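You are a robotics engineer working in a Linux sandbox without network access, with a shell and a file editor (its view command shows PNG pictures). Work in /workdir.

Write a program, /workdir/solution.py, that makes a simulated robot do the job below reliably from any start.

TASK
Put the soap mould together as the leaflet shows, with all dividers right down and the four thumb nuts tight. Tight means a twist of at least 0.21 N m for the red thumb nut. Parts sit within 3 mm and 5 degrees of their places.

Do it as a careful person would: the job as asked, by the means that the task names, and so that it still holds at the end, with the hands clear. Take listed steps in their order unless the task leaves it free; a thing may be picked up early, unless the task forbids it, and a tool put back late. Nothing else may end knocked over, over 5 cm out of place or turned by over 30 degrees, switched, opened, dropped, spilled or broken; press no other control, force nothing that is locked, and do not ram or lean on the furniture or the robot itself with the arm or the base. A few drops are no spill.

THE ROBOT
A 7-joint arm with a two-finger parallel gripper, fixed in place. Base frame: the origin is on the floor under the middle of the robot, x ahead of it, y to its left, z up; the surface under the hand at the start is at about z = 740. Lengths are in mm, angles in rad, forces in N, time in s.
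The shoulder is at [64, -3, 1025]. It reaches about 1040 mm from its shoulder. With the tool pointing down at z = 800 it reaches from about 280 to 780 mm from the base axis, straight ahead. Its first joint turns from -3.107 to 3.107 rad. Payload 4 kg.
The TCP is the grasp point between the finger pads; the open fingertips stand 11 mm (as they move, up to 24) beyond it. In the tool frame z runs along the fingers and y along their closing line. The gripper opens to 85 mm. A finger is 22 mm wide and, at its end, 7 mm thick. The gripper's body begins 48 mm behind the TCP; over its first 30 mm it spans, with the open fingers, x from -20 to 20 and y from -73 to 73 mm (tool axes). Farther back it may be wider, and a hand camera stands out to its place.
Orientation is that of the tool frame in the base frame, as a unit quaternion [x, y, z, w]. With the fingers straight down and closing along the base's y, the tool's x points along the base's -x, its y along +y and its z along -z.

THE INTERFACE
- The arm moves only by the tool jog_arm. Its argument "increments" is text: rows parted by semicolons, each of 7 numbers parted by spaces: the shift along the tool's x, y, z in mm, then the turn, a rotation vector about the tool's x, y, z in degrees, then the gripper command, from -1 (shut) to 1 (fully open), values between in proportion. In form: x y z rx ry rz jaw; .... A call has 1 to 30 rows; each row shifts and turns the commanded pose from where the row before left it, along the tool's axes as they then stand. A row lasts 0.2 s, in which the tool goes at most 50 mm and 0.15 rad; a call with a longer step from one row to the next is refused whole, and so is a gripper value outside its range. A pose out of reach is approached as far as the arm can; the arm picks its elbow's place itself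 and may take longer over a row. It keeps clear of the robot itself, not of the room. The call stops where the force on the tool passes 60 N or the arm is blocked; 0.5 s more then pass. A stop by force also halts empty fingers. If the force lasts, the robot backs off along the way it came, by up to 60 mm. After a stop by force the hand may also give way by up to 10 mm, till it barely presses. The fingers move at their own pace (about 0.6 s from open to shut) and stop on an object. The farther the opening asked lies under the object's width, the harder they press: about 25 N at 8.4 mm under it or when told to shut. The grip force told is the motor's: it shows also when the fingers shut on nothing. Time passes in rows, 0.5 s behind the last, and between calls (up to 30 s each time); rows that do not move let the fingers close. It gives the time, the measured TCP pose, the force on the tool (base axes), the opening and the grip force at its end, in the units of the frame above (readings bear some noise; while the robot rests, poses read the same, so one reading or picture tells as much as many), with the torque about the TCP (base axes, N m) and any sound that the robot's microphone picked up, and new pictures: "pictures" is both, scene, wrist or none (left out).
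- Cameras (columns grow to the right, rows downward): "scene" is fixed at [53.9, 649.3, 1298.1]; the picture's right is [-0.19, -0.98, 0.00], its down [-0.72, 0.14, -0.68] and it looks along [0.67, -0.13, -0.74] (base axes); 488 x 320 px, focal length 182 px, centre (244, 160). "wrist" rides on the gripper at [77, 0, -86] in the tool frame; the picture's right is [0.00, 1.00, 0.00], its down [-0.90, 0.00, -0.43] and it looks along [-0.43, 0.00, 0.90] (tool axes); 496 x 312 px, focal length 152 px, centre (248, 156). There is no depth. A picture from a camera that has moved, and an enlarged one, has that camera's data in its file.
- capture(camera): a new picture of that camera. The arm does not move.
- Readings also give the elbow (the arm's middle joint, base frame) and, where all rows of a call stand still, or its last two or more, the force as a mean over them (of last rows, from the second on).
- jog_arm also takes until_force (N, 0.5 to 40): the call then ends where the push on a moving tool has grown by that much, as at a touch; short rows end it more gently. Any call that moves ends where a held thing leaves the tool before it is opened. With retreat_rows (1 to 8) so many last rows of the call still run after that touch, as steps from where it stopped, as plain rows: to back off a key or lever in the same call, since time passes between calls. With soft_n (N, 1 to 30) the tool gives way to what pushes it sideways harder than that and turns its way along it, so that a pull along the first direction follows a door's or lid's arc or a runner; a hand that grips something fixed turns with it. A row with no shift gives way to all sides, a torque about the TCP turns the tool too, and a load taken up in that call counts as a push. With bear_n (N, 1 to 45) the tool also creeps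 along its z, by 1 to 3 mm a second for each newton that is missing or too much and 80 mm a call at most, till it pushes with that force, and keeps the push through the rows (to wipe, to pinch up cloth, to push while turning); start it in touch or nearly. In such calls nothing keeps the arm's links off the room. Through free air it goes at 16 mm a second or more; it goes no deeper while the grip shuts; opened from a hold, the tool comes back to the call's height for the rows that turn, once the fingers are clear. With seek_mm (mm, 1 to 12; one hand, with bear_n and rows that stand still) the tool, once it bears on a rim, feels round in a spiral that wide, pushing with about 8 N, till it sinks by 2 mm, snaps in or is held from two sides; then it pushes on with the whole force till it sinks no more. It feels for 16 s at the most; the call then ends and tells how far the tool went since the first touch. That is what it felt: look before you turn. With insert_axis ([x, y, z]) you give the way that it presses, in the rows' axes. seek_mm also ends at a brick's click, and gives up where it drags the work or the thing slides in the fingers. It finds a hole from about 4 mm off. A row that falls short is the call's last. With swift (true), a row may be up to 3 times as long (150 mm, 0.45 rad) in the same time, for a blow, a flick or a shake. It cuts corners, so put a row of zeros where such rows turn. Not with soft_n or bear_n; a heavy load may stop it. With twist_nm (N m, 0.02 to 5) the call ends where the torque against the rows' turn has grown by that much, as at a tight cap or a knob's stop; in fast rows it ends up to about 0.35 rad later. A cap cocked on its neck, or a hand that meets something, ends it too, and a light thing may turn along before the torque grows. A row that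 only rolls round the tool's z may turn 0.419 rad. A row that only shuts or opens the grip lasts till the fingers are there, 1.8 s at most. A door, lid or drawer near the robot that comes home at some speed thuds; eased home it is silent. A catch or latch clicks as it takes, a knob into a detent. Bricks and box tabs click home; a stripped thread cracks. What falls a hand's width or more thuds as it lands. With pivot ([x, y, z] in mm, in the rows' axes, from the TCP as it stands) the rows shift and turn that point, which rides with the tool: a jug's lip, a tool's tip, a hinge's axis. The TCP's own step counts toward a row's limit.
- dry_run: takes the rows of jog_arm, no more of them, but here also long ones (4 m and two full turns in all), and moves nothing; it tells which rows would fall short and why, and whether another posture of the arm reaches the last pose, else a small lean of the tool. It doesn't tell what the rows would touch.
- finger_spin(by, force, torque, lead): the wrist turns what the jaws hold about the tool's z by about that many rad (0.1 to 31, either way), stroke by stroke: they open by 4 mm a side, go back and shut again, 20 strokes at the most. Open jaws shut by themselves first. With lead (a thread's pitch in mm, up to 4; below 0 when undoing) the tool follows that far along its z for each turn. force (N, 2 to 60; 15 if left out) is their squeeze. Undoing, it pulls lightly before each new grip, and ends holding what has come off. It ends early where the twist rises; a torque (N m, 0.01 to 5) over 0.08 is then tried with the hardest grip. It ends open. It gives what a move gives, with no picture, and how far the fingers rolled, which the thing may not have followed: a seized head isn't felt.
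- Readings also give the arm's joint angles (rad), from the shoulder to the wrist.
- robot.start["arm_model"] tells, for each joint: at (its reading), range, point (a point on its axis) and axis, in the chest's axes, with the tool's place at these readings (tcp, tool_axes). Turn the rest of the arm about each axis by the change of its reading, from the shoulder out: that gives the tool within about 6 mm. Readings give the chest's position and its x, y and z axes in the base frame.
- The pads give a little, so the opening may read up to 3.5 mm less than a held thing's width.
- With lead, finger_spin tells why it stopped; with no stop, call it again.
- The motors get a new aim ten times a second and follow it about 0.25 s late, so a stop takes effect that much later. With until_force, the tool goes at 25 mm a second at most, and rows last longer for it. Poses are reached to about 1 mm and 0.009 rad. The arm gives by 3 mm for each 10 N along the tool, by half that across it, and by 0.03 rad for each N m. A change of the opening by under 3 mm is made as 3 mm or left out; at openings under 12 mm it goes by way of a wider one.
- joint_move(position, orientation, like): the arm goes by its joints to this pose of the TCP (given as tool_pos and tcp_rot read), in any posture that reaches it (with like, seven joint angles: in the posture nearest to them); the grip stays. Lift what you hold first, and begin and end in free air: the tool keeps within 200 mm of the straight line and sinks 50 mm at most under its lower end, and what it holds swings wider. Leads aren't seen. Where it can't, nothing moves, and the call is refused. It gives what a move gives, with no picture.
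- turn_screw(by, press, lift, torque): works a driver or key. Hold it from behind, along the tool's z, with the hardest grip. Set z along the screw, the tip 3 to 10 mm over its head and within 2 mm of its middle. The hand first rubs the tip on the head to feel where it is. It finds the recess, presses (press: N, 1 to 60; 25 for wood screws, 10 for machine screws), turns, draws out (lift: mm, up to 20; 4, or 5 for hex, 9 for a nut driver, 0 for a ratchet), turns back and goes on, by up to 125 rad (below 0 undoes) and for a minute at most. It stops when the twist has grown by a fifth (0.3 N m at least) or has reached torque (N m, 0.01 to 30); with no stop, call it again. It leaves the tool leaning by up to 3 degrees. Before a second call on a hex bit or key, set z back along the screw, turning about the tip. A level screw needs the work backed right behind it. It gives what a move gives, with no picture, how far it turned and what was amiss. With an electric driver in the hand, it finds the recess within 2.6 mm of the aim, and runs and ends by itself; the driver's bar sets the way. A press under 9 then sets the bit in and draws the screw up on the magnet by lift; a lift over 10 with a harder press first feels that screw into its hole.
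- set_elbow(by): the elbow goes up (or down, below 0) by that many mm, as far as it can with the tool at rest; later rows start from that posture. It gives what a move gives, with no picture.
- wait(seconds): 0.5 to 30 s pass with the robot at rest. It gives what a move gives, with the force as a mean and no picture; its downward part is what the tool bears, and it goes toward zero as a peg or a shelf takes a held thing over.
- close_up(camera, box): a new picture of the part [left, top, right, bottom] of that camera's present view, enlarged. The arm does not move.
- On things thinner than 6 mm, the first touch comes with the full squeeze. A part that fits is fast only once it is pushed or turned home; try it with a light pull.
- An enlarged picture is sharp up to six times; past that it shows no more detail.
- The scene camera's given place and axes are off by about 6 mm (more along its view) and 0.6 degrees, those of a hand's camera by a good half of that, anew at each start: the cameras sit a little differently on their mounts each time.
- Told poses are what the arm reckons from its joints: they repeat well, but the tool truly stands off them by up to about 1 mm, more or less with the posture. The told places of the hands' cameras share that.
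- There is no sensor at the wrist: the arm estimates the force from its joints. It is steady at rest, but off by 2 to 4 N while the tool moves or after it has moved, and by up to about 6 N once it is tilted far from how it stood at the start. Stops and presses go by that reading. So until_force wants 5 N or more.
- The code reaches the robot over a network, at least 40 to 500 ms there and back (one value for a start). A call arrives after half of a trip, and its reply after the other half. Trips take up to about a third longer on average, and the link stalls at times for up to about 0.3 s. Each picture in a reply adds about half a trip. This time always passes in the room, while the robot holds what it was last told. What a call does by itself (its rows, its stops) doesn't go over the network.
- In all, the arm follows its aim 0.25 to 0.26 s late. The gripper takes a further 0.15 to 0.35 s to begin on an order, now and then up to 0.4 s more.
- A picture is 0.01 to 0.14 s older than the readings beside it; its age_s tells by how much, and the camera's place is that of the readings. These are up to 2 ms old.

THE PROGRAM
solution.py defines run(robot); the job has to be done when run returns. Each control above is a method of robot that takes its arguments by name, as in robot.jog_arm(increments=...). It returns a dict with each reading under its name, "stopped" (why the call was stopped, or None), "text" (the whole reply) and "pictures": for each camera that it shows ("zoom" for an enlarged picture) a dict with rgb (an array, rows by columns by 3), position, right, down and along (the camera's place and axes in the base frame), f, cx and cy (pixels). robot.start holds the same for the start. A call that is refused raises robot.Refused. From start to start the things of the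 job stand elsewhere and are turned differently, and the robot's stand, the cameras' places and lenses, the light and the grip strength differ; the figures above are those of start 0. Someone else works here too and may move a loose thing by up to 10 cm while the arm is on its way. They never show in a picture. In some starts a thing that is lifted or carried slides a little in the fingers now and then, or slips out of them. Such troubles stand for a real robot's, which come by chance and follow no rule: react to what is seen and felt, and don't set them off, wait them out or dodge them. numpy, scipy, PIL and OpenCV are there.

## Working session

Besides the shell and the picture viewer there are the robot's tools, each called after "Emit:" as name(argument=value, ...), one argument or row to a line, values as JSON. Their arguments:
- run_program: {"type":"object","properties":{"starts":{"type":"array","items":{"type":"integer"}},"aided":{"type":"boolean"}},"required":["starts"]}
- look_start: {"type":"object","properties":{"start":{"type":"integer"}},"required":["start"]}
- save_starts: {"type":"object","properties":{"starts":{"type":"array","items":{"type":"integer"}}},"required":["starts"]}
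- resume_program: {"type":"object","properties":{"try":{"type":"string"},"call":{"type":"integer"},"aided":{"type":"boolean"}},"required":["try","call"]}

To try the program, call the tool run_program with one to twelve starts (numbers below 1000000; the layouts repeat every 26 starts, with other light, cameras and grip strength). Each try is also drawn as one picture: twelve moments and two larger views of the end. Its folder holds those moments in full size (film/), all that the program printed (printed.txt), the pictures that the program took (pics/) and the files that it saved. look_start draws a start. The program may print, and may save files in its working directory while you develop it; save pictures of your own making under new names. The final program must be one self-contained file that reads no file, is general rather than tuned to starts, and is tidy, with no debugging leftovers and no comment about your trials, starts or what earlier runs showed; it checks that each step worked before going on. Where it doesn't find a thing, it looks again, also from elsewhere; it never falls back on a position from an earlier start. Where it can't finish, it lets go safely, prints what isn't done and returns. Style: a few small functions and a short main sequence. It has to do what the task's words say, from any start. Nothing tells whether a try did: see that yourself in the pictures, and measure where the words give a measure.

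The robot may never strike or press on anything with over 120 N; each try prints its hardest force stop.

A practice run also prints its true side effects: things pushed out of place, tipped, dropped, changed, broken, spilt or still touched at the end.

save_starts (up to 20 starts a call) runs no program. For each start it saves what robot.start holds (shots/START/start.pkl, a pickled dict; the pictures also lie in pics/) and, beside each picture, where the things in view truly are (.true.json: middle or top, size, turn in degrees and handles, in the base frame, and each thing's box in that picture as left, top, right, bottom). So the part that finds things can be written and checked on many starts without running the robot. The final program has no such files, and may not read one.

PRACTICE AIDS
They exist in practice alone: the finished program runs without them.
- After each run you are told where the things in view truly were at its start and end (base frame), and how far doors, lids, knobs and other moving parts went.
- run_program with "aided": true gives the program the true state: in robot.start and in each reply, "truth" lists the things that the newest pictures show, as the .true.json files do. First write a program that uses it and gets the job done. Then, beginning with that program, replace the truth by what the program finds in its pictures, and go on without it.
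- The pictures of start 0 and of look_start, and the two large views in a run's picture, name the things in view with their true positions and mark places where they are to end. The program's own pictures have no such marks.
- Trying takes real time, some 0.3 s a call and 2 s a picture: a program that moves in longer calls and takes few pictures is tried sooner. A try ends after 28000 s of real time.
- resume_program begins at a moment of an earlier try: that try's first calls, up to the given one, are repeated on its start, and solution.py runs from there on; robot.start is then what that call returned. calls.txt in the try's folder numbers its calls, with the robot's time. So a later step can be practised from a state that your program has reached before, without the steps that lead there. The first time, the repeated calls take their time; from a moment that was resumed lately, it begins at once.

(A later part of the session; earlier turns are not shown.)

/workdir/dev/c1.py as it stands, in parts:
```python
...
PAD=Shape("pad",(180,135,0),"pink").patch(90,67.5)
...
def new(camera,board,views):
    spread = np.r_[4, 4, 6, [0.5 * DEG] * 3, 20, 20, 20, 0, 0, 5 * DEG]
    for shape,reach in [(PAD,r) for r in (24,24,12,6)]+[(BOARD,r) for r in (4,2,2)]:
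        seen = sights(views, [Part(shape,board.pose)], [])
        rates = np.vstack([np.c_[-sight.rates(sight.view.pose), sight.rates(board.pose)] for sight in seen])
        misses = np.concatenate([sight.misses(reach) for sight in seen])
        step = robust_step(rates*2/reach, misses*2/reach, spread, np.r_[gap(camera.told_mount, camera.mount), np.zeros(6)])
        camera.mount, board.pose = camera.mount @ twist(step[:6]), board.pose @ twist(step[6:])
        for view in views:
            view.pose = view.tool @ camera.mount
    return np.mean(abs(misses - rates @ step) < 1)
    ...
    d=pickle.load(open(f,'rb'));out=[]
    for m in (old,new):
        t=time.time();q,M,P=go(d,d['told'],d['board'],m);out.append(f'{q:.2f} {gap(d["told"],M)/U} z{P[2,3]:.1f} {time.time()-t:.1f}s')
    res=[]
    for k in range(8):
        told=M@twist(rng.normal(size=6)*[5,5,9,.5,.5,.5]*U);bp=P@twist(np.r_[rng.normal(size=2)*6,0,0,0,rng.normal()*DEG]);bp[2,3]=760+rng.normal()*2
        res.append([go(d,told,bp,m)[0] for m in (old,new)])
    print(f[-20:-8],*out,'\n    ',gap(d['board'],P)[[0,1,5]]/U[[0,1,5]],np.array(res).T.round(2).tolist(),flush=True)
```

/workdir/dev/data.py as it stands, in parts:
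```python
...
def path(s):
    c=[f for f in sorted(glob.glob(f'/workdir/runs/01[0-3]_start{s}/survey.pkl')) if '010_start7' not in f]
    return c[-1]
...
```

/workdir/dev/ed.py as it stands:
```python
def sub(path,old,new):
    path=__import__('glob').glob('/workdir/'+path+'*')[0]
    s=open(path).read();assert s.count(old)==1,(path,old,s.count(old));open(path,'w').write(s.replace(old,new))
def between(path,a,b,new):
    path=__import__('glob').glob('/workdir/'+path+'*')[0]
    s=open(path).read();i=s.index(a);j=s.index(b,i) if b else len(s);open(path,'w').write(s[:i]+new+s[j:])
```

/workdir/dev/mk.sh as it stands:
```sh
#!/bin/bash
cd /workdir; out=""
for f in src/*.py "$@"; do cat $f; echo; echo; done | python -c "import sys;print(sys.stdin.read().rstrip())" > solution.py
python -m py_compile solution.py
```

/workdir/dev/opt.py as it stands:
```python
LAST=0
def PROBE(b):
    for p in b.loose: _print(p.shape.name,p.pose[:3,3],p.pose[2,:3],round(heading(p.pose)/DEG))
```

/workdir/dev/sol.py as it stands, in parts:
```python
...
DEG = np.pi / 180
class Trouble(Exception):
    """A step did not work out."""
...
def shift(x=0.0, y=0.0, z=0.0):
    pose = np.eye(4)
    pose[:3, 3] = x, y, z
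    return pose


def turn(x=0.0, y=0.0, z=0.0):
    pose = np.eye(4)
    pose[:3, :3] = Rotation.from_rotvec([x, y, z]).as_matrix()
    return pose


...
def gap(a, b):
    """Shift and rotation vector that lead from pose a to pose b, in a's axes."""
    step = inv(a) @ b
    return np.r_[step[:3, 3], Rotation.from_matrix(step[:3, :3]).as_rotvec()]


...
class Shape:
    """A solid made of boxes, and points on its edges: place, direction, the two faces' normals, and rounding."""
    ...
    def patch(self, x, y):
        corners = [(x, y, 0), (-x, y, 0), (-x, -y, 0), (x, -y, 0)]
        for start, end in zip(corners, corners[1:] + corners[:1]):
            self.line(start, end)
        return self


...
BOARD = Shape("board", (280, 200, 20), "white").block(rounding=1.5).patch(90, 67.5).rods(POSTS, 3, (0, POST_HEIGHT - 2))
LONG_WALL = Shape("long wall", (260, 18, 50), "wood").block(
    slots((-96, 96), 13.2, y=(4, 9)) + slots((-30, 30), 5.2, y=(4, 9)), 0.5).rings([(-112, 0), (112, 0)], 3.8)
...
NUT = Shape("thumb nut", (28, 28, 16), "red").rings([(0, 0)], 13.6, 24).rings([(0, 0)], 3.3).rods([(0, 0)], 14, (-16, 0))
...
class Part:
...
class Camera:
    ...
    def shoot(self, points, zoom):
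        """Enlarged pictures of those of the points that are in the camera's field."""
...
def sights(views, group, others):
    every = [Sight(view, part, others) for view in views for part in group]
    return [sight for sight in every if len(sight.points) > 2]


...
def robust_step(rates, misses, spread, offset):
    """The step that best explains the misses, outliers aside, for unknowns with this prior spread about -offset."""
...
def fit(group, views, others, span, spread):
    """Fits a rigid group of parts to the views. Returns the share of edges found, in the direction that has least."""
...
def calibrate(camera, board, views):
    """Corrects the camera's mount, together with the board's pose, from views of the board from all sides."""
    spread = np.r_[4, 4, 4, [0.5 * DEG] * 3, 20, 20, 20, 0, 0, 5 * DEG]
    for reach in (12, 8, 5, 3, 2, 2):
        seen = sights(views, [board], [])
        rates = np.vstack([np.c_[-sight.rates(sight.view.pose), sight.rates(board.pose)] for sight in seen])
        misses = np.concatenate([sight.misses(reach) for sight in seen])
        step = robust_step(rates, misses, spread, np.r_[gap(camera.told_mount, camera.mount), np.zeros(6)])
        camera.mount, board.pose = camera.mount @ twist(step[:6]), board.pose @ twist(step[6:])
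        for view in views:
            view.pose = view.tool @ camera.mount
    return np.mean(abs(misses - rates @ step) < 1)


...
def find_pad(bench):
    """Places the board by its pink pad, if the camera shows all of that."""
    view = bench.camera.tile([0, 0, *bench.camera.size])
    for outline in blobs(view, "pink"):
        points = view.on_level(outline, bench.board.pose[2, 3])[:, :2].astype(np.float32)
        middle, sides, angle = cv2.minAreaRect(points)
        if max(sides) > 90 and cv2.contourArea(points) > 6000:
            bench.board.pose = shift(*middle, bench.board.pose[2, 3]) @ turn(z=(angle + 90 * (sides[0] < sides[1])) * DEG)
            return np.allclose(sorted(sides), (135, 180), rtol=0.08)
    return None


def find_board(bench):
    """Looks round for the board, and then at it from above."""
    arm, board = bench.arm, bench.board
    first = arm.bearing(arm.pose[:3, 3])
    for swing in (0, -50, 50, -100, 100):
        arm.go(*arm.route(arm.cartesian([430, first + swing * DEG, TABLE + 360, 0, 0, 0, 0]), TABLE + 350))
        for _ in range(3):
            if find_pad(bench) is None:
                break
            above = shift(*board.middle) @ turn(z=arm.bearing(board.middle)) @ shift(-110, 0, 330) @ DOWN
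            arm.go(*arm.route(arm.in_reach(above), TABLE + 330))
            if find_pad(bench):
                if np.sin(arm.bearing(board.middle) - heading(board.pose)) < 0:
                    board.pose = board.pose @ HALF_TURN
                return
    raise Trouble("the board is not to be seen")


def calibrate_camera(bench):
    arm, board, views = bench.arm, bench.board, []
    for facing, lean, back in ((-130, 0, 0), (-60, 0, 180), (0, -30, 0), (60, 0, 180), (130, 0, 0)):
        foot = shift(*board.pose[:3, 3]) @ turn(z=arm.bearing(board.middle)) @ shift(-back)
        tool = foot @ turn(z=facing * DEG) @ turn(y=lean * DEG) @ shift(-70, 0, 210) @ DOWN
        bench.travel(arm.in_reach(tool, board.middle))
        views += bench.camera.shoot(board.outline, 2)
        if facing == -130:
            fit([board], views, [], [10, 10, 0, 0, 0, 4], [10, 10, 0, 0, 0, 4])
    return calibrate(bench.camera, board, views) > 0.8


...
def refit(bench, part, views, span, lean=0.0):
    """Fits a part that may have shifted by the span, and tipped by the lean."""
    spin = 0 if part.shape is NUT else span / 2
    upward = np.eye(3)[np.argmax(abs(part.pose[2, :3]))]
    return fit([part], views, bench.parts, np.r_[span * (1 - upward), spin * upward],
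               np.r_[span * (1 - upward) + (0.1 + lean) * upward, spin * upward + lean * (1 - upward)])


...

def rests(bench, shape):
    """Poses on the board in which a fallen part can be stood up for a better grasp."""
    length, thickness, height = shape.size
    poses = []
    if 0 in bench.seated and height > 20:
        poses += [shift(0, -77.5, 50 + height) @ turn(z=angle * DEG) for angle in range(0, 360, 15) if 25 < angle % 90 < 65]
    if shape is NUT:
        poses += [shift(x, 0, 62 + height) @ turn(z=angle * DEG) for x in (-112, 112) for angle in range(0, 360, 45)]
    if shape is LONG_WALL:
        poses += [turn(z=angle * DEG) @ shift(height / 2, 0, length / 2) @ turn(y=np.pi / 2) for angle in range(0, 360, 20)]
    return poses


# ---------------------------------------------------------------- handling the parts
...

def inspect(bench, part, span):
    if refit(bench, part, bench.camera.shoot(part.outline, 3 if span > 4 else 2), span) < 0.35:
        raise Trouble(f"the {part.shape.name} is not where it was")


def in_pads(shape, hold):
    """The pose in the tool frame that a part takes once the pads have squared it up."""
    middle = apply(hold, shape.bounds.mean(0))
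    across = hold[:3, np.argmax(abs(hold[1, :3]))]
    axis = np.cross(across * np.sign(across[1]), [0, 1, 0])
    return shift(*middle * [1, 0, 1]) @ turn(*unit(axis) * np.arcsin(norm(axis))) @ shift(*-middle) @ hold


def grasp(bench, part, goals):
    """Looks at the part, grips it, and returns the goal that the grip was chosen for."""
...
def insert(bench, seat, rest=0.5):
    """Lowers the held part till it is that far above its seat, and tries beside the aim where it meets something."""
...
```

```bash
cd /workdir; python - <<'EOF'
import sys; sys.path.insert(0,'dev')
from ed import *
sub('src/20','''LONG_WALL = Shape(''','''PAD = Shape("pad", (180, 135, 0), "pink").patch(90, 67.5)
LONG_WALL = Shape(''')
between('src/50','    spread = np.r_[4, 4, 4,','        rates = np.vstack([np.c_','''    spread = np.r_[4, 4, 6, [0.5 * DEG] * 3, 20, 20, 20, 0, 0, 5 * DEG]
    for shape, reach in ((PAD, 32), (PAD, 24), (PAD, 24), (PAD, 12), (PAD, 6), (BOARD, 4), (BOARD, 2), (BOARD, 2)):
        seen = sights(views, [Part(shape, board.pose)], [])
''')
sub('src/50','''        step = robust_step(rates, misses, spread, np.r_[gap(camera.told_mount, camera.mount), np.zeros(6)])''','''        offset = np.r_[gap(camera.told_mount, camera.mount), np.zeros(6)]
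        step = robust_step(rates * 2 / reach, misses * 2 / reach, spread, offset)''')
sub('src/70','''        if facing == -130:
            fit([board], views, [], [10, 10, 0, 0, 0, 4], [10, 10, 0, 0, 0, 4])
    return calibrate(bench.camera, board, views) > 0.8''','''    return calibrate(bench.camera, board, views) > 0.85''')
sub('src/70','''np.allclose(sorted(sides), (135, 180), rtol=0.08)''','''np.allclose(sorted(sides), PAD.size[1::-1], rtol=0.08)''')
between('src/80','def inspect(','def in_pads','''def inspect(bench, part, span):
    """Measures the part from where the hand is. One that a search has only just found need not show well from here."""
    known = part.pose
    if refit(bench, part, bench.camera.shoot(part.outline, 3 if span > 4 else 2), span) < 0.35:
        part.pose = known
        if not bench.unsure:
            raise Trouble(f"the {part.shape.name} is not where it was")


''')
sub('dev/c1.py','for m in (old,new):\n        t=','for m in (calibrate,):\n        t=')
sub('dev/c1.py','for m in (old,new)])','for m in (calibrate,)])')
sub('dev/c1.py','range(8)','range(20)')
sub('dev/c1.py',"np.array(res).T.round(2).tolist()","np.sort(np.array(res).ravel())[[0,1,2,-1]]")
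EOF
dev/mk.sh; cp solution.py dev/sol.py; python dev/c1.py; echo LAST=14 > dev/opt.py; dev/mk.sh dev/debug.py dev/opt.py
```

```text
s/032_start0 0.96 [-3.62 -3.   -2.65 -0.06  0.41  0.07] z759.5 0.1s 
     [-0.84  3.34  0.12] [0.96 0.96 0.96 0.97]
s/032_start1 0.98 [ 0.6  -3.17 -1.05 -0.43  0.25 -0.05] z759.4 0.1s 
     [ 1.52 -0.63  0.29] [0.97 0.98 0.98 0.98]
/032_start10 0.97 [ 0.41 -0.47 -0.65  0.13  0.22 -0.24] z759.3 0.1s 
     [0.71 1.28 0.37] [0.96 0.96 0.96 0.97]
/032_start12 0.93 [ 1.36  2.2   5.12 -0.24  0.11 -0.13] z759.5 0.1s 
     [-0.52 -7.49  0.09] [0.92 0.92 0.92 0.93]
/032_start14 0.96 [ 2.02 -0.06  2.55  0.09  0.49  0.01] z760.3 0.1s 
     [ 4.82 -2.05  0.26] [0.96 0.96 0.96 0.96]
/032_start16 0.96 [ 0.12  0.96 -0.33  0.04 -0.2   0.5 ] z760.0 0.1s 
     [ 0.4  -1.02 -0.63] [0.96 0.96 0.96 0.96]
/032_start19 0.97 [-0.11  0.11  2.24 -0.41 -0.14 -0.37] z760.5 0.1s 
     [-4.26 -3.7   0.07] [0.97 0.97 0.97 0.97]
/032_start21 0.97 [-1.29 -1.78 -0.84  0.01 -0.13 -0.04] z759.1 0.1s 
     [-2.47  2.35 -0.08] [0.96 0.96 0.96 0.97]
s/032_start3 0.94 [ 4.26 -1.53  1.17 -0.26  0.34  0.05] z760.3 0.1s 
     [ 6.14 -2.8   0.03] [0.94 0.94 0.94 0.94]
s/032_start5 0.94 [-1.21  0.09 -0.63  0.09  0.03 -0.32] z758.6 0.1s 
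     [-2.37  1.62  0.23] [0.94 0.94 0.94 0.95]
/032_start59 0.96 [ 4.18 -2.66 -5.1   0.68 -0.05 -0.11] z760.0 0.1s 
     [ 4.53  8.42 -0.01] [0.96 0.96 0.96 0.96]
s/032_start8 0.96 [ 3.3  -0.47 -5.56 -0.02 -0.18  0.29] z759.4 0.1s 
     [ 3.42  1.62 -0.36] [0.96 0.96 0.96 0.96]
```

```bash
cd /workdir; python - <<'EOF'
import sys; sys.path.insert(0,'dev')
from ed import *
sub('src/70','''    return calibrate(bench.camera, board, views) > 0.85''','''    return calibrate(bench.camera, board, views)''')
sub('src/70','''    for _ in range(3):
        find_board(bench)
        if calibrate_camera(bench):''','''    for least in (0.88, 0.83, 0.75):
        find_board(bench)
        if calibrate_camera(bench) > least:''')
sub('src/70','''def calibrate_camera(bench):
''','''def calibrate_camera(bench):
    """Views the board from all sides. Returns the share of its edges that then lie where they should."""
''')
EOF
dev/mk.sh dev/debug.py dev/opt.py
```

```text
(no output)
```

Emit:
run_program(
  starts=[59,100,101,102,112,113,117,121],
  aided=true,
)

```text
start 59: the program ran to its end; ended at 1681 s after 726 calls; force stops 0; side effects: none; picture: runs/033_start59/film.png
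truly, at the start (base frame, mm): soap mould board middle [576.0, 317.0, 788.0], turned -50.0 degrees; long mould wall middle [458.0, 761.0, 765.0], turned -37.0 degrees; short mould wall middle [300.0, 534.0, 765.0], turned -37.0 degrees; long mould wall middle [345.0, 565.0, 765.0], turned 131.0 degrees; short mould wall middle [286.0, 451.0, 765.0], turned -44.0 degrees; white divider middle [810.0, 144.0, 772.0], turned -52.0 degrees; blue divider middle [750.0, 97.0, 772.0], turned -52.0 degrees; clamp bar middle [261.0, 353.0, 746.0], turned -23.0 degrees; white divider middle [840.0, 167.0, 772.0], turned -52.0 degrees; blue divider middle [780.0, 121.0, 772.0], turned -52.0 degrees; clamp bar middle [679.0, -24.0, 746.0], turned 26.0 degrees; red thumb nut middle [332.0, 234.0, 748.0], turned 90.0 degrees; red thumb nut middle [427.0, 262.0, 748.0], turned -21.0 degrees; red thumb nut middle [377.0, 163.0, 748.0], turned 4.0 degrees; red thumb nut middle [486.0, 166.0, 748.0], turned -106.0 degrees
truly, at the end (base frame, mm): soap mould board middle [576.0, 317.0, 788.0], turned -50.0 degrees; long mould wall middle [634.0, 367.0, 785.0], turned -50.0 degrees; short mould wall middle [638.0, 245.0, 785.0], turned -140.0 degrees; long mould wall middle [517.0, 268.0, 785.0], turned 130.0 degrees; short mould wall middle [514.0, 391.0, 785.0], turned 41.0 degrees; white divider middle [593.0, 332.0, 784.0], turned 130.0 degrees; blue divider middle [595.0, 295.0, 784.0], turned -140.0 degrees; clamp bar middle [504.0, 402.0, 816.0], turned 40.0 degrees; white divider middle [559.0, 303.0, 784.0], turned -50.0 degrees; blue divider middle [557.0, 341.0, 784.0], turned 40.0 degrees; clamp bar middle [648.0, 232.0, 816.0], turned 40.0 degrees; red thumb nut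 middle [707.0, 281.0, 830.0], turned 148.0 degrees; red thumb nut middle [445.0, 353.0, 830.0], turned 32.0 degrees; red thumb nut middle [562.0, 452.0, 830.0], turned -24.0 degrees; red thumb nut middle [590.0, 182.0, 830.0], turned -35.0 degrees
[162] hold long wall changed [ 1.7 -1.5  0.8] err [ 0.2 -0.2  0.4]
seated [0, 1, 2, 3, 4, 5, 6, 7, 8, 9, 10, 11, 12, 13] sim 1681.0 real 1971

start 100: the program ran to its end; ended at 1977 s after 722 calls; force stops 0; side effects: none; picture: runs/033_start100/film.png
truly, at the start (base frame, mm): soap mould board middle [404.0, 362.0, 788.0], turned -49.0 degrees; long mould wall middle [292.0, 712.0, 765.0], turned -47.0 degrees; short mould wall middle [212.0, 534.0, 765.0], turned -38.0 degrees; long mould wall middle [222.0, 645.0, 765.0], turned 140.0 degrees; short mould wall middle [175.0, 517.0, 765.0], turned -44.0 degrees; white divider middle [712.0, 178.0, 772.0], turned -72.0 degrees; blue divider middle [640.0, 154.0, 772.0], turned -72.0 degrees; clamp bar middle [88.0, 521.0, 746.0], turned -48.0 degrees; white divider middle [748.0, 190.0, 772.0], turned -72.0 degrees; blue divider middle [676.0, 166.0, 772.0], turned -72.0 degrees; clamp bar middle [598.0, 50.0, 746.0], turned 147.0 degrees; red thumb nut middle [169.0, 376.0, 748.0], turned -129.0 degrees; red thumb nut middle [240.0, 264.0, 748.0], turned -129.0 degrees; red thumb nut middle [223.0, 324.0, 748.0], turned -179.0 degrees; red thumb nut middle [311.0, 179.0, 748.0], turned 51.0 degrees; soap mould leaflet middle [672.0, 538.0, 873.0], turned -38.0 degrees
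truly, at the end (base frame, mm): soap mould board middle [404.0, 362.0, 788.0], turned -49.0 degrees; long mould wall middle [462.0, 412.0, 785.0], turned -49.0 degrees; short mould wall middle [342.0, 436.0, 785.0], turned 41.0 degrees; long mould wall middle [346.0, 313.0, 785.0], turned 130.0 degrees; short mould wall middle [466.0, 290.0, 785.0], turned -140.0 degrees; white divider middle [422.0, 378.0, 784.0], turned -50.0 degrees; blue divider middle [424.0, 340.0, 784.0], turned 40.0 degrees; clamp bar middle [477.0, 277.0, 816.0], turned -140.0 degrees; white divider middle [388.0, 348.0, 784.0], turned 130.0 degrees; blue divider middle [386.0, 386.0, 784.0], turned 40.0 degrees; clamp bar middle [331.0, 448.0, 816.0], turned -139.0 degrees; red thumb nut middle [273.0, 398.0, 830.0], turned -5.0 degrees; red thumb nut middle [535.0, 327.0, 830.0], turned 93.0 degrees; red thumb nut middle [418.0, 228.0, 830.0], turned -41.0 degrees; red thumb nut middle [389.0, 497.0, 830.0], turned -176.0 degrees; divider holder middle [694.0, 172.0, 751.0], turned -72.0 degrees
[362] hold short wall changed [-0.1 -6.  -0.4] err [-0.2 -0.7  0.2]
[448] hold white divider changed [ -0.  -27.   -0.4] err [0.6 0.7 0.3]
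[873] hold clamp bar changed [-0.3 -4.2 -0.4] err [-0.  -0.1  0.5]
seated [0, 1, 2, 3, 4, 5, 6, 7, 8, 9, 10, 11, 12, 13] sim 1976.8 real 2180

start 101: the program ran to its end; ended at 1838 s after 790 calls; force stops 0; side effects: none; picture: runs/033_start101/film.png
truly, at the start (base frame, mm): soap mould board middle [557.0, -104.0, 788.0], turned -89.0 degrees; long mould wall middle [748.0, 193.0, 765.0], turned -172.0 degrees; short mould wall middle [546.0, 183.0, 765.0], turned -99.0 degrees; long mould wall middle [613.0, 337.0, 765.0], turned 0.0 degrees; short mould wall middle [429.0, 152.0, 765.0], turned -90.0 degrees; white divider middle [560.0, -412.0, 772.0], turned -90.0 degrees; blue divider middle [484.0, -412.0, 772.0], turned -90.0 degrees; clamp bar middle [344.0, 179.0, 746.0], turned 61.0 degrees; white divider middle [598.0, -412.0, 772.0], turned -90.0 degrees; blue divider middle [522.0, -412.0, 772.0], turned -90.0 degrees; clamp bar middle [352.0, -343.0, 746.0], turned 57.0 degrees; red thumb nut middle [319.0, 30.0, 748.0], turned 117.0 degrees; red thumb nut middle [422.0, -91.0, 748.0], turned 92.0 degrees; red thumb nut middle [357.0, -209.0, 748.0], turned -13.0 degrees; red thumb nut middle [286.0, -160.0, 748.0], turned 68.0 degrees; divider holder middle [541.0, -412.0, 751.0], turned -90.0 degrees
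truly, at the end (base frame, mm): soap mould board middle [558.0, -104.0, 788.0], turned -89.0 degrees; long mould wall middle [482.0, -105.0, 785.0], turned 91.0 degrees; short mould wall middle [557.0, -8.0, 785.0], turned 1.0 degrees; long mould wall middle [635.0, -102.0, 785.0], turned -89.0 degrees; short mould wall middle [560.0, -200.0, 785.0], turned -179.0 degrees; white divider middle [537.0, -104.0, 784.0], turned 91.0 degrees; blue divider middle [559.0, -134.0, 784.0], turned 1.0 degrees; clamp bar middle [559.0, -216.0, 816.0], turned 1.0 degrees; white divider middle [582.0, -103.0, 784.0], turned -89.0 degrees; blue divider middle [558.0, -74.0, 784.0], turned 1.0 degrees; clamp bar middle [557.0, 8.0, 816.0], turned 1.0 degrees; red thumb nut middle [483.0, -218.0, 830.0], turned 1.0 degrees; red thumb nut middle [636.0, -215.0, 830.0], turned -39.0 degrees; red thumb nut middle [479.0, 6.0, 830.0], turned 18.0 degrees; red thumb nut middle [632.0, 9.0, 830.0], turned -55.0 degrees; divider holder middle [540.0, -412.0, 751.0], turned -90.0 degrees
[533] hold blue divider changed [0.  0.3 2.4] err [ 1.1 -0.4  0.3]
[607] hold blue divider changed [ 0.3  0.3 -2.4] err [ 1.4 -0.4  0.8]
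[650] short [ 0.8 -0.7 -3.   0.   0.1 -0.1] [-0.22, 0.644, -0.101, 1.639, 0.075, 0.827, 0.113] 27, 0.113]
elbow: [304.9, -59.9, 1362.3]
joints allow a turn about the tool
[746] placed 8 clamp bar True [-2.1 -0.3  0.1 -1.2  0.  -0.3]
seated [0, 1, 2, 3, 4, 5, 6, 7, 8, 9, 10, 11, 12, 13] sim 1838.1 real 2166

start 102: the program ran to its end; ended at 2040 s after 765 calls; force stops 0; side effects: none; picture: runs/033_start102/film.png
truly, at the start (base frame, mm): soap mould board middle [527.0, 297.0, 788.0], turned -38.0 degrees; long mould wall middle [355.0, 560.0, 765.0], turned -45.0 degrees; short mould wall middle [317.0, 451.0, 765.0], turned -46.0 degrees; long mould wall middle [312.0, 534.0, 765.0], turned 131.0 degrees; short mould wall middle [261.0, 415.0, 765.0], turned -72.0 degrees; white divider middle [780.0, 143.0, 772.0], turned -31.0 degrees; blue divider middle [740.0, 78.0, 772.0], turned -31.0 degrees; clamp bar middle [190.0, 360.0, 746.0], turned -46.0 degrees; white divider middle [800.0, 176.0, 772.0], turned -31.0 degrees; blue divider middle [760.0, 111.0, 772.0], turned -31.0 degrees; clamp bar middle [709.0, -5.0, 746.0], turned -40.0 degrees; red thumb nut middle [275.0, 254.0, 748.0], turned 121.0 degrees; red thumb nut middle [423.0, 187.0, 748.0], turned -178.0 degrees; red thumb nut middle [379.0, 109.0, 748.0], turned 133.0 degrees; red thumb nut middle [456.0, 79.0, 748.0], turned 78.0 degrees
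truly, at the end (base frame, mm): soap mould board middle [527.0, 297.0, 788.0], turned -38.0 degrees; long mould wall middle [576.0, 357.0, 785.0], turned -38.0 degrees; short mould wall middle [452.0, 357.0, 785.0], turned 51.0 degrees; long mould wall middle [479.0, 238.0, 785.0], turned 142.0 degrees; short mould wall middle [602.0, 237.0, 785.0], turned -129.0 degrees; white divider middle [541.0, 314.0, 784.0], turned 142.0 degrees; blue divider middle [550.0, 278.0, 784.0], turned 51.0 degrees; clamp bar middle [615.0, 227.0, 816.0], turned -128.0 degrees; white divider middle [512.0, 279.0, 784.0], turned -38.0 degrees; blue divider middle [503.0, 315.0, 784.0], turned 51.0 degrees; clamp bar middle [440.0, 367.0, 816.0], turned 51.0 degrees; red thumb nut middle [392.0, 306.0, 830.0], turned -132.0 degrees; red thumb nut middle [567.0, 167.0, 830.0], turned 107.0 degrees; red thumb nut middle [487.0, 426.0, 830.0], turned 4.0 degrees; red thumb nut middle [663.0, 287.0, 830.0], turned 99.0 degrees
[752] trouble 8 the clamp bar is not where it was
seated [0, 1, 2, 3, 4, 5, 6, 7, 8, 9, 10, 11, 12, 13] sim 2040.1 real 2213

start 112: the program ran to its end; ended at 1930 s after 706 calls; force stops 0; side effects: none; picture: runs/033_start112/film.png
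truly, at the start (base frame, mm): soap mould board middle [504.0, 295.0, 788.0], turned -46.0 degrees; long mould wall middle [317.0, 607.0, 765.0], turned 128.0 degrees; short mould wall middle [310.0, 463.0, 765.0], turned -37.0 degrees; long mould wall middle [320.0, 521.0, 765.0], turned -47.0 degrees; short mould wall middle [224.0, 456.0, 765.0], turned -49.0 degrees; white divider middle [762.0, 88.0, 772.0], turned -19.0 degrees; blue divider middle [737.0, 16.0, 772.0], turned -19.0 degrees; clamp bar middle [268.0, 323.0, 746.0], turned 139.0 degrees; white divider middle [774.0, 124.0, 772.0], turned -19.0 degrees; blue divider middle [750.0, 52.0, 772.0], turned -19.0 degrees; clamp bar middle [572.0, -4.0, 746.0], turned 115.0 degrees; red thumb nut middle [269.0, 240.0, 748.0], turned -59.0 degrees; red thumb nut middle [361.0, 137.0, 748.0], turned -45.0 degrees; red thumb nut middle [429.0, 75.0, 748.0], turned 117.0 degrees; red thumb nut middle [620.0, 130.0, 748.0], turned -61.0 degrees; divider holder middle [756.0, 70.0, 751.0], turned -19.0 degrees
truly, at the end (base frame, mm): soap mould board middle [504.0, 296.0, 788.0], turned -45.0 degrees; long mould wall middle [558.0, 350.0, 785.0], turned -46.0 degrees; short mould wall middle [435.0, 364.0, 785.0], turned 45.0 degrees; long mould wall middle [449.0, 242.0, 785.0], turned 134.0 degrees; short mould wall middle [570.0, 227.0, 785.0], turned -135.0 degrees; white divider middle [487.0, 279.0, 784.0], turned 135.0 degrees; blue divider middle [524.0, 274.0, 784.0], turned 45.0 degrees; clamp bar middle [582.0, 215.0, 816.0], turned -136.0 degrees; white divider middle [519.0, 311.0, 784.0], turned -45.0 degrees; blue divider middle [482.0, 316.0, 784.0], turned 45.0 degrees; clamp bar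 middle [425.0, 376.0, 816.0], turned 45.0 degrees; red thumb nut middle [480.0, 429.0, 830.0], turned 176.0 degrees; red thumb nut middle [528.0, 162.0, 830.0], turned -143.0 degrees; red thumb nut middle [637.0, 269.0, 830.0], turned -11.0 degrees; red thumb nut middle [370.0, 322.0, 830.0], turned -83.0 degrees

seated [0, 1, 2, 3, 4, 5, 6, 7, 8, 9, 10, 11, 12, 13] sim 1929.8 real 2139

start 113: the program ran to its end; ended at 1961 s after 741 calls; force stops 0; side effects: none; picture: runs/033_start113/film.png
truly, at the start (base frame, mm): soap mould board middle [458.0, 480.0, 788.0], turned -45.0 degrees; long mould wall middle [285.0, 756.0, 765.0], turned -47.0 degrees; short mould wall middle [233.0, 613.0, 765.0], turned -39.0 degrees; long mould wall middle [224.0, 728.0, 765.0], turned -51.0 degrees; short mould wall middle [187.0, 552.0, 765.0], turned -47.0 degrees; white divider middle [711.0, 280.0, 772.0], turned -37.0 degrees; blue divider middle [666.0, 220.0, 772.0], turned -37.0 degrees; clamp bar middle [148.0, 505.0, 746.0], turned 134.0 degrees; white divider middle [734.0, 311.0, 772.0], turned -37.0 degrees; blue divider middle [688.0, 250.0, 772.0], turned -37.0 degrees; clamp bar middle [508.0, 127.0, 746.0], turned 176.0 degrees; red thumb nut middle [241.0, 344.0, 748.0], turned 59.0 degrees; red thumb nut middle [324.0, 333.0, 748.0], turned -62.0 degrees; red thumb nut middle [298.0, 265.0, 748.0], turned -20.0 degrees; red thumb nut middle [366.0, 228.0, 748.0], turned 138.0 degrees
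truly, at the end (base frame, mm): soap mould board middle [457.0, 480.0, 788.0], turned -45.0 degrees; long mould wall middle [512.0, 534.0, 785.0], turned -45.0 degrees; short mould wall middle [525.0, 412.0, 785.0], turned -135.0 degrees; long mould wall middle [404.0, 425.0, 785.0], turned 135.0 degrees; short mould wall middle [389.0, 548.0, 785.0], turned 45.0 degrees; white divider middle [473.0, 495.0, 784.0], turned 135.0 degrees; blue divider middle [478.0, 458.0, 784.0], turned 45.0 degrees; clamp bar middle [379.0, 559.0, 816.0], turned 45.0 degrees; white divider middle [441.0, 463.0, 784.0], turned 135.0 degrees; blue divider middle [436.0, 500.0, 784.0], turned -135.0 degrees; clamp bar middle [537.0, 400.0, 816.0], turned -135.0 degrees; red thumb nut middle [324.0, 505.0, 830.0], turned -91.0 degrees; red thumb nut middle [482.0, 346.0, 830.0], turned -96.0 degrees; red thumb nut middle [591.0, 455.0, 830.0], turned -49.0 degrees; red thumb nut middle [432.0, 613.0, 830.0], turned 138.0 degrees
[206] hold long wall changed [ 1.5 -1.5 -0. ] err [ 0.6 -0.2 -1.3]
[440] hold white divider changed [-0.4 -0.3 -1.6] err [ 2.5  0.3 -2.4]
[446] hold white divider changed [ 0.  0. -0.] err [ 2.6 -0.3 -2.3]
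[780] placed 8 clamp bar False [ 0.4 -1.2  2.3 -1.1  0.2  0. ]
[807] hold clamp bar changed [ 0.3 -2.1  0.4] err [-0.  -0.3 -0.7]
seated [0, 1, 2, 3, 4, 5, 6, 7, 8, 9, 10, 11, 12, 13] sim 1960.5 real 2207

start 117: the program ran to its end; ended at 1820 s after 806 calls; force stops 0; side effects: none; picture: runs/033_start117/film.png
truly, at the start (base frame, mm): soap mould board middle [498.0, 428.0, 788.0], turned -46.0 degrees; long mould wall middle [287.0, 725.0, 765.0], turned 148.0 degrees; short mould wall middle [273.0, 546.0, 765.0], turned -54.0 degrees; long mould wall middle [241.0, 657.0, 765.0], turned -51.0 degrees; short mould wall middle [184.0, 561.0, 765.0], turned -43.0 degrees; white divider middle [713.0, 253.0, 772.0], turned -44.0 degrees; blue divider middle [660.0, 199.0, 772.0], turned -44.0 degrees; clamp bar middle [72.0, 539.0, 746.0], turned 156.0 degrees; white divider middle [740.0, 280.0, 772.0], turned -44.0 degrees; blue divider middle [687.0, 226.0, 772.0], turned -44.0 degrees; clamp bar middle [534.0, 140.0, 746.0], turned -102.0 degrees; red thumb nut middle [286.0, 417.0, 748.0], turned -168.0 degrees; red thumb nut middle [345.0, 308.0, 748.0], turned -37.0 degrees; red thumb nut middle [271.0, 329.0, 748.0], turned -99.0 degrees; red thumb nut middle [333.0, 243.0, 748.0], turned -137.0 degrees
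truly, at the end (base frame, mm): soap mould board middle [499.0, 428.0, 788.0], turned -46.0 degrees; long mould wall middle [554.0, 481.0, 785.0], turned -45.0 degrees; short mould wall middle [565.0, 358.0, 785.0], turned -136.0 degrees; long mould wall middle [444.0, 374.0, 785.0], turned 134.0 degrees; short mould wall middle [432.0, 496.0, 785.0], turned 44.0 degrees; white divider middle [515.0, 443.0, 784.0], turned 134.0 degrees; blue divider middle [519.0, 406.0, 784.0], turned 44.0 degrees; clamp bar middle [577.0, 347.0, 816.0], turned 44.0 degrees; white divider middle [483.0, 412.0, 784.0], turned 134.0 degrees; blue divider middle [478.0, 449.0, 784.0], turned -136.0 degrees; clamp bar middle [421.0, 508.0, 816.0], turned -136.0 degrees; red thumb nut middle [522.0, 294.0, 830.0], turned 122.0 degrees; red thumb nut middle [632.0, 401.0, 830.0], turned 176.0 degrees; red thumb nut middle [366.0, 454.0, 830.0], turned 1.0 degrees; red thumb nut middle [475.0, 561.0, 830.0], turned -31.0 degrees; divider holder middle [700.0, 239.0, 751.0], turned -44.0 degrees
[489] hold blue divider changed [-0.  -3.9 -2.4] err [-0.7 -0.9 -2.8]
[613] hold clamp bar changed [-0.  -4.5 -0. ] err [ 0.4 -0.3  0.7]
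[658] text stopped in row 5: the held thing left the tool; the commanded pose is now the measured one
[658] trouble 9 the part slipped out of the fingers
[717] text stopped in row 5: the held thing left the tool; the commanded pose is now the measured one
[717] trouble 9 the part slipped out of the fingers
seated [0, 1, 2, 3, 4, 5, 6, 7, 8, 9, 10, 11, 12, 13] sim 1820.3 real 2122

start 121: the program ran to its end; ended at 1755 s after 699 calls; force stops 0; side effects: none; picture: runs/033_start121/film.png
truly, at the start (base frame, mm): soap mould board middle [440.0, 411.0, 788.0], turned -42.0 degrees; long mould wall middle [216.0, 778.0, 765.0], turned -13.0 degrees; short mould wall middle [171.0, 571.0, 765.0], turned -34.0 degrees; long mould wall middle [170.0, 642.0, 765.0], turned -46.0 degrees; short mould wall middle [170.0, 507.0, 765.0], turned -45.0 degrees; white divider middle [618.0, 194.0, 772.0], turned -76.0 degrees; blue divider middle [544.0, 176.0, 772.0], turned -76.0 degrees; clamp bar middle [49.0, 522.0, 746.0], turned -25.0 degrees; white divider middle [655.0, 204.0, 772.0], turned -76.0 degrees; blue divider middle [581.0, 185.0, 772.0], turned -76.0 degrees; clamp bar middle [484.0, 68.0, 746.0], turned -57.0 degrees; red thumb nut middle [180.0, 393.0, 748.0], turned 18.0 degrees; red thumb nut middle [227.0, 357.0, 748.0], turned 77.0 degrees; red thumb nut middle [300.0, 331.0, 748.0], turned 44.0 degrees; red thumb nut middle [379.0, 241.0, 748.0], turned 41.0 degrees; divider holder middle [600.0, 190.0, 751.0], turned -76.0 degrees
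truly, at the end (base frame, mm): soap mould board middle [440.0, 411.0, 788.0], turned -42.0 degrees; long mould wall middle [493.0, 467.0, 785.0], turned -42.0 degrees; short mould wall middle [370.0, 476.0, 785.0], turned 48.0 degrees; long mould wall middle [389.0, 354.0, 785.0], turned 137.0 degrees; short mould wall middle [512.0, 346.0, 785.0], turned -132.0 degrees; white divider middle [426.0, 395.0, 784.0], turned -42.0 degrees; blue divider middle [419.0, 431.0, 784.0], turned -132.0 degrees; clamp bar middle [357.0, 486.0, 816.0], turned -132.0 degrees; white divider middle [456.0, 428.0, 784.0], turned -42.0 degrees; blue divider middle [463.0, 391.0, 784.0], turned 48.0 degrees; clamp bar middle [523.0, 336.0, 816.0], turned -132.0 degrees; red thumb nut middle [574.0, 392.0, 830.0], turned 123.0 degrees; red thumb nut middle [472.0, 279.0, 830.0], turned -130.0 degrees; red thumb nut middle [408.0, 543.0, 830.0], turned 114.0 degrees; red thumb nut middle [306.0, 429.0, 830.0], turned 163.0 degrees; divider holder middle [600.0, 190.0, 751.0], turned -76.0 degrees

seated [0, 1, 2, 3, 4, 5, 6, 7, 8, 9, 10, 11, 12, 13] sim 1754.5 real 2044
```

```bash
cd /workdir; grep -h "PLACED" runs/033*/log.txt | awk '{$1="";$2="";print}' | grep "bar" | cut -c1-140; grep -n -B8 -A6 "EVENT trouble" runs/033_start102/log.txt | cut -c1-200; grep -h "fit.*clamp bar" runs/033_start102/log.txt | head -12
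```

```text
  PLACED 8 clamp bar True [-0.61 -0.74 0.2 -0.99 -0.14 -0.23] [810.0, 822.0] [0.81 0.72 0.54 0.58]
  PLACED 9 clamp bar True [-1.23 -0.1 0.68 0.61 0.03 0.05] [810.0, 822.0] [0.73 0.74 0.6 0.54]
  PLACED 8 clamp bar True [-2.08 -0.32 0.07 -1.16 0.04 -0.26] [810.0, 822.0] [0.62 0.42 0.56 0.32]
  PLACED 9 clamp bar True [0.59 0.02 0.14 0.75 0. 0.29] [810.0, 822.0] [0.75 0.43 0.59 0.53]
  PLACED 8 clamp bar True [-0.81 0.2 0.09 -1.06 -0.05 0.12] [810.0, 822.0] [0.58 0.52 0.45 0.45]
  PLACED 9 clamp bar True [-1.54 -0.52 0.22 0.89 -0.01 -0.16] [810.0, 822.0] [0.6 0.6 0.5 0.55]
  PLACED 8 clamp bar True [-0.04 -0.15 -0.45 -0.83 0.05 0.01] [810.0, 822.0] [0.81 0.67 0.54 0.52]
  PLACED 9 clamp bar True [ 0.04 -0.4 -0.37 0.73 -0.07 0.25] [810.0, 822.0] [0.83 0.5 0.53 0.54]
  PLACED 8 clamp bar False [ 0.41 -1.23 2.3 -1.11 0.17 0.03] [810.0, 822.0] [0.61 0.68 0.55 0.5 ]
  PLACED 8 clamp bar True [-0.54 -0.23 0.57 -1.48 0.17 0.16] [810.0, 822.0] [0.8 0.76 0.5 0.51]
  PLACED 9 clamp bar True [-0.4 -0.22 -0.95 0.97 -0.02 0.32] [810.0, 822.0] [0.79 0.61 0.62 0.57]
  PLACED 8 clamp bar True [-0.58 0.1 0.42 -0.97 -0.04 -0.04] [810.0, 822.0] [0.88 0.73 0.43 0.48]
  PLACED 9 clamp bar True [-1.03 0.27 0.1 0.66 0.07 0.15] [810.0, 822.0] [0.83 0.84 0.58 0.5 ]
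  PLACED 8 clamp bar True [-0.1 0.35 0.11 -1.08 0.1 -0.16] [810.0, 822.0] [0.67 0.7 0.38 0.56]
  PLACED 9 clamp bar True [-0.32 -0.05 0.02 0.69 -0.12 0.33] [810.0, 822.0] [0.76 0.76 0.56 0.55]
  PLACED 8 clamp bar True [-0.23 0.58 0.07 -1.36 0.02 0.02] [810.0, 822.0] [0.83 0.5 0.48 0.39]
  PLACED 9 clamp bar True [-0.74 0.39 0.3 0.88 -0.11 0.23] [810.0, 822.0] [0.7 0.61 0.48 0.46]
224-[726 c425]   plan clamp bar 1 cost 0.5 w 36.0 open 46 [ -0.   0. -13.  -0.   0.  -0.] tilt 0 0.4s
225-[726 c425]   plan clamp bar 1 cost 0.8 w 36.0 open 46 [  0.   0. -13.   0.   0.  -0.] tilt 0 0.3s
226-[726 c425]   plan clamp bar 1 cost 0.5 w 36.0 open 46 [ -0.   0. -13.  -0.   0.  -0.] tilt 0 0.2s
227-[738 c428]   fit 183 clamp bar q0.89 [-0.01  0.39  0.01  0.    0.   -0.14] n 2
228-[738 c428]   plan clamp bar 1 cost 0.5 w 36.0 open 46 [  0.   0. -13.   0.  -0.  -0.] tilt 0 0.1s
229-[741 c429]   grip 46.0 46.1 0.1 F [-0.1, 0.8, 0.3] J [1.023, 0.407, -0.267, 1.951, 0.147, 0.803, -2.173] pred [ 0.    0.8  -2.03]
230-[752 c432]   feel {'force': 8, 'step': 6} False left [-0.3   0.1  -0.01] [ 0.11 -0.04  0.05] F [-2.0, 0.9, 1.0] w 46.1
231-[752 c434]   fit 184 clamp bar q0.24 [-1.72 -0.82 -0.01  0.    0.    0.95] n 2
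232:[752 c434] EVENT trouble 8 the clamp bar is not where it was
233-[752 c434] ['fit_next', 'grasp', 'inspect']
234-[752 c434] PRINT w: the clamp bar is not where it was.
235-[755 c435]   grip 56.1 56.0 0.1 F [-2.0, 0.8, 1.1] J [0.628, 0.754, -0.89, 2.025, 0.855, 0.785, 0.297] pred [-0.    0.55  1.11]
236-[763 c438]   grip 85 84.8 0.1 F [-1.1, -0.6, -0.3] J [0.56, 0.337, -0.937, 1.45, 0.269, 1.491, -0.265] pred [0.   1.46 0.  ]
237-[768 c440]   straighten [0.56, 0.337, -0.937, 1.45, 0.269, 1.491, -0.265] [1.18, 0.164, -0.047, 1.536, 0.005, 1.44, -0.269]
238-[807 c475]   fit 185 board q0.83 [-0.14  0.26 -0.1  -0.   -0.01  0.06] n 28
[88 c57]   fit 13 clamp bar q0.71 [ 0.29 -0.39  0.06  0.    0.    0.2 ] n 28
[88 c57]   fit 14 clamp bar q0.64 [ 0.    0.13 -0.04  0.    0.    0.03] n 28
[738 c428]   fit 183 clamp bar q0.89 [-0.01  0.39  0.01  0.    0.   -0.14] n 2
[752 c434]   fit 184 clamp bar q0.24 [-1.72 -0.82 -0.01  0.    0.    0.95] n 2
[807 c475]   fit 186 clamp bar q0.21 [-1.38  0.01 -0.    0.    0.    2.03] n 28
[807 c475]   fit 187 clamp bar q0.67 [ 0.02 -0.11  0.    0.    0.   -0.01] n 28
[807 c475]   fit 192 clamp bar q0.73 [-0.15 -0.06  0.04  0.    0.    0.09] n 28
[822 c479]   fit 193 clamp bar q0.82 [-0.58  0.19 -0.03  0.    0.   -0.15] n 2
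[830 c484]   fit 194 clamp bar q0.84 [-0.19  0.12 -0.02  0.    0.   -0.02] n 2
[898 c529]   fit 214 clamp bar q0.93 [-0.2   0.03  0.02  0.    0.   -0.01] n 2
[906 c534]   fit 215 clamp bar q0.84 [-0.23 -0.06  0.02  0.    0.   -0.03] n 2
```

```bash
cd /workdir; python - <<'EOF'
import sys; sys.path.insert(0,'dev')
from ed import *
between('src/80','def inspect(','def in_pads','''def inspect(bench, part, span):
    """Measures the part from where the hand is. A fallen one may show too poorly from there, and keeps its pose."""
    known = part.pose
    if refit(bench, part, bench.camera.shoot(part.outline, 3 if span > 4 else 2), span) < 0.35:
        part.pose = known
        if abs(known[2, 2]) > np.cos(5 * DEG):
            raise Trouble(f"the {part.shape.name} is not where it was")


''')
between('src/75','def rests(',None,'''def rests(bench, shape):
    """Poses on the board in which a fallen part can be stood up for a better grasp."""
    length, thickness, height = shape.size
    if shape is NUT:  # on a bar
        return [shift(x, 0, 62 + height) @ turn(z=angle * DEG) for x in (-112, 112) for angle in range(0, 360, 45)]
    if "divider" in shape.name:  # across the near wall, leaning on a post
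        return [shift(x, -76.5, 50) @ turn(z=angle) @ shift(-8 / np.tan(angle), -8) @ turn(x=-10 * DEG)
                @ shift(0, -thickness / 2, height) @ same
                for x in (-112, 112) for angle in np.radians([-130, -110, -90, -70, -50, 50, 70, 90, 110, 130]) for same in [np.eye(4)]]
    if 0 in bench.seated:  # across the near wall
        return [shift(0, -77.5, 50 + height) @ turn(z=angle * DEG) for angle in range(0, 360, 15) if 25 < angle % 90 < 65]
    return [turn(z=angle * DEG) @ shift(height / 2, 0, length / 2) @ turn(y=np.pi / 2) for angle in range(0, 360, 20)]  # on end
''')
sub('src/75',''' @ same
                for x in (-112, 112) for angle in np.radians([-130, -110, -90, -70, -50, 50, 70, 90, 110, 130]) for same in [np.eye(4)]]''','''
                for x in (-112, 112) for angle in np.radians([-130, -110, -90, -70, -50, 50, 70, 90, 110, 130])]''')
EOF
dev/mk.sh; cp solution.py dev/sol.py; cat dev/h6.py | head -30; ls runs/028_start30
```

```text
from showfit import *
import time,types,collections
S=src('80');S=S[S.index('def check_hold'):S.index('def lift')].replace("    if score < 0.25:","    SC[0]=score,len(points)\n    if score < 0.25:");SC=[0];exec(S)
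R=collections.defaultdict(list)
for run in sys.argv[1:]:
    L=get(run);h=None
    for i,f in enumerate(L):
        cam=lambda V:types.SimpleNamespace(centre_column=lambda:V)
        if f['kind']=='fit' and len(f['others'])==0 and len(f['views'])==3 and f['shape']!='board':
            V=views(f);b=types.SimpleNamespace(camera=cam(V),held=Part(SH[f['shape']],None),hold=inv(V[0].tool)@f['p0']);measure_hold(b)
        if f['kind']!='hold': continue
        V=views(f);b.camera=cam(V)
        try: check_hold(b)
        except Trouble: print('TROUBLE',run,i)
        if not f['truth']: continue
        e=[(np.array(f['truth']['centre'])-Part(b.held.shape,V[0].tool@h).middle)@V[0].tool[:3,:3] for h in(f['h1'],b.hold)]
        d=gap(f['h1'],b.hold)/[1,1,1,DEG,DEG,DEG];R[f['shape']].append(np.r_[e[0],e[1],SC[0]])
        if abs(d).max()>.6 or SC[0][0]<.33: print(run,i,f['shape'],np.round(SC[0],2),'diff',d.round(1),'err old/new',e[0].round(1),e[1].round(1))
for k,v in R.items(): print(k,len(v),np.sqrt(np.mean(np.square(v),0))[:6].round(2),np.min(v,0)[6:])
calls.txt
events.txt
film.png
fits.pkl
log.txt
printed.txt
solution.py
state121.pkl
state168.pkl
state213.pkl
state259.pkl
state308.pkl
state357.pkl
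state436.pkl
state482.pkl
state503.pkl
state568.pkl
state635.pkl
state661.pkl
state726.pkl
state74.pkl
state798.pkl
state865.pkl
```

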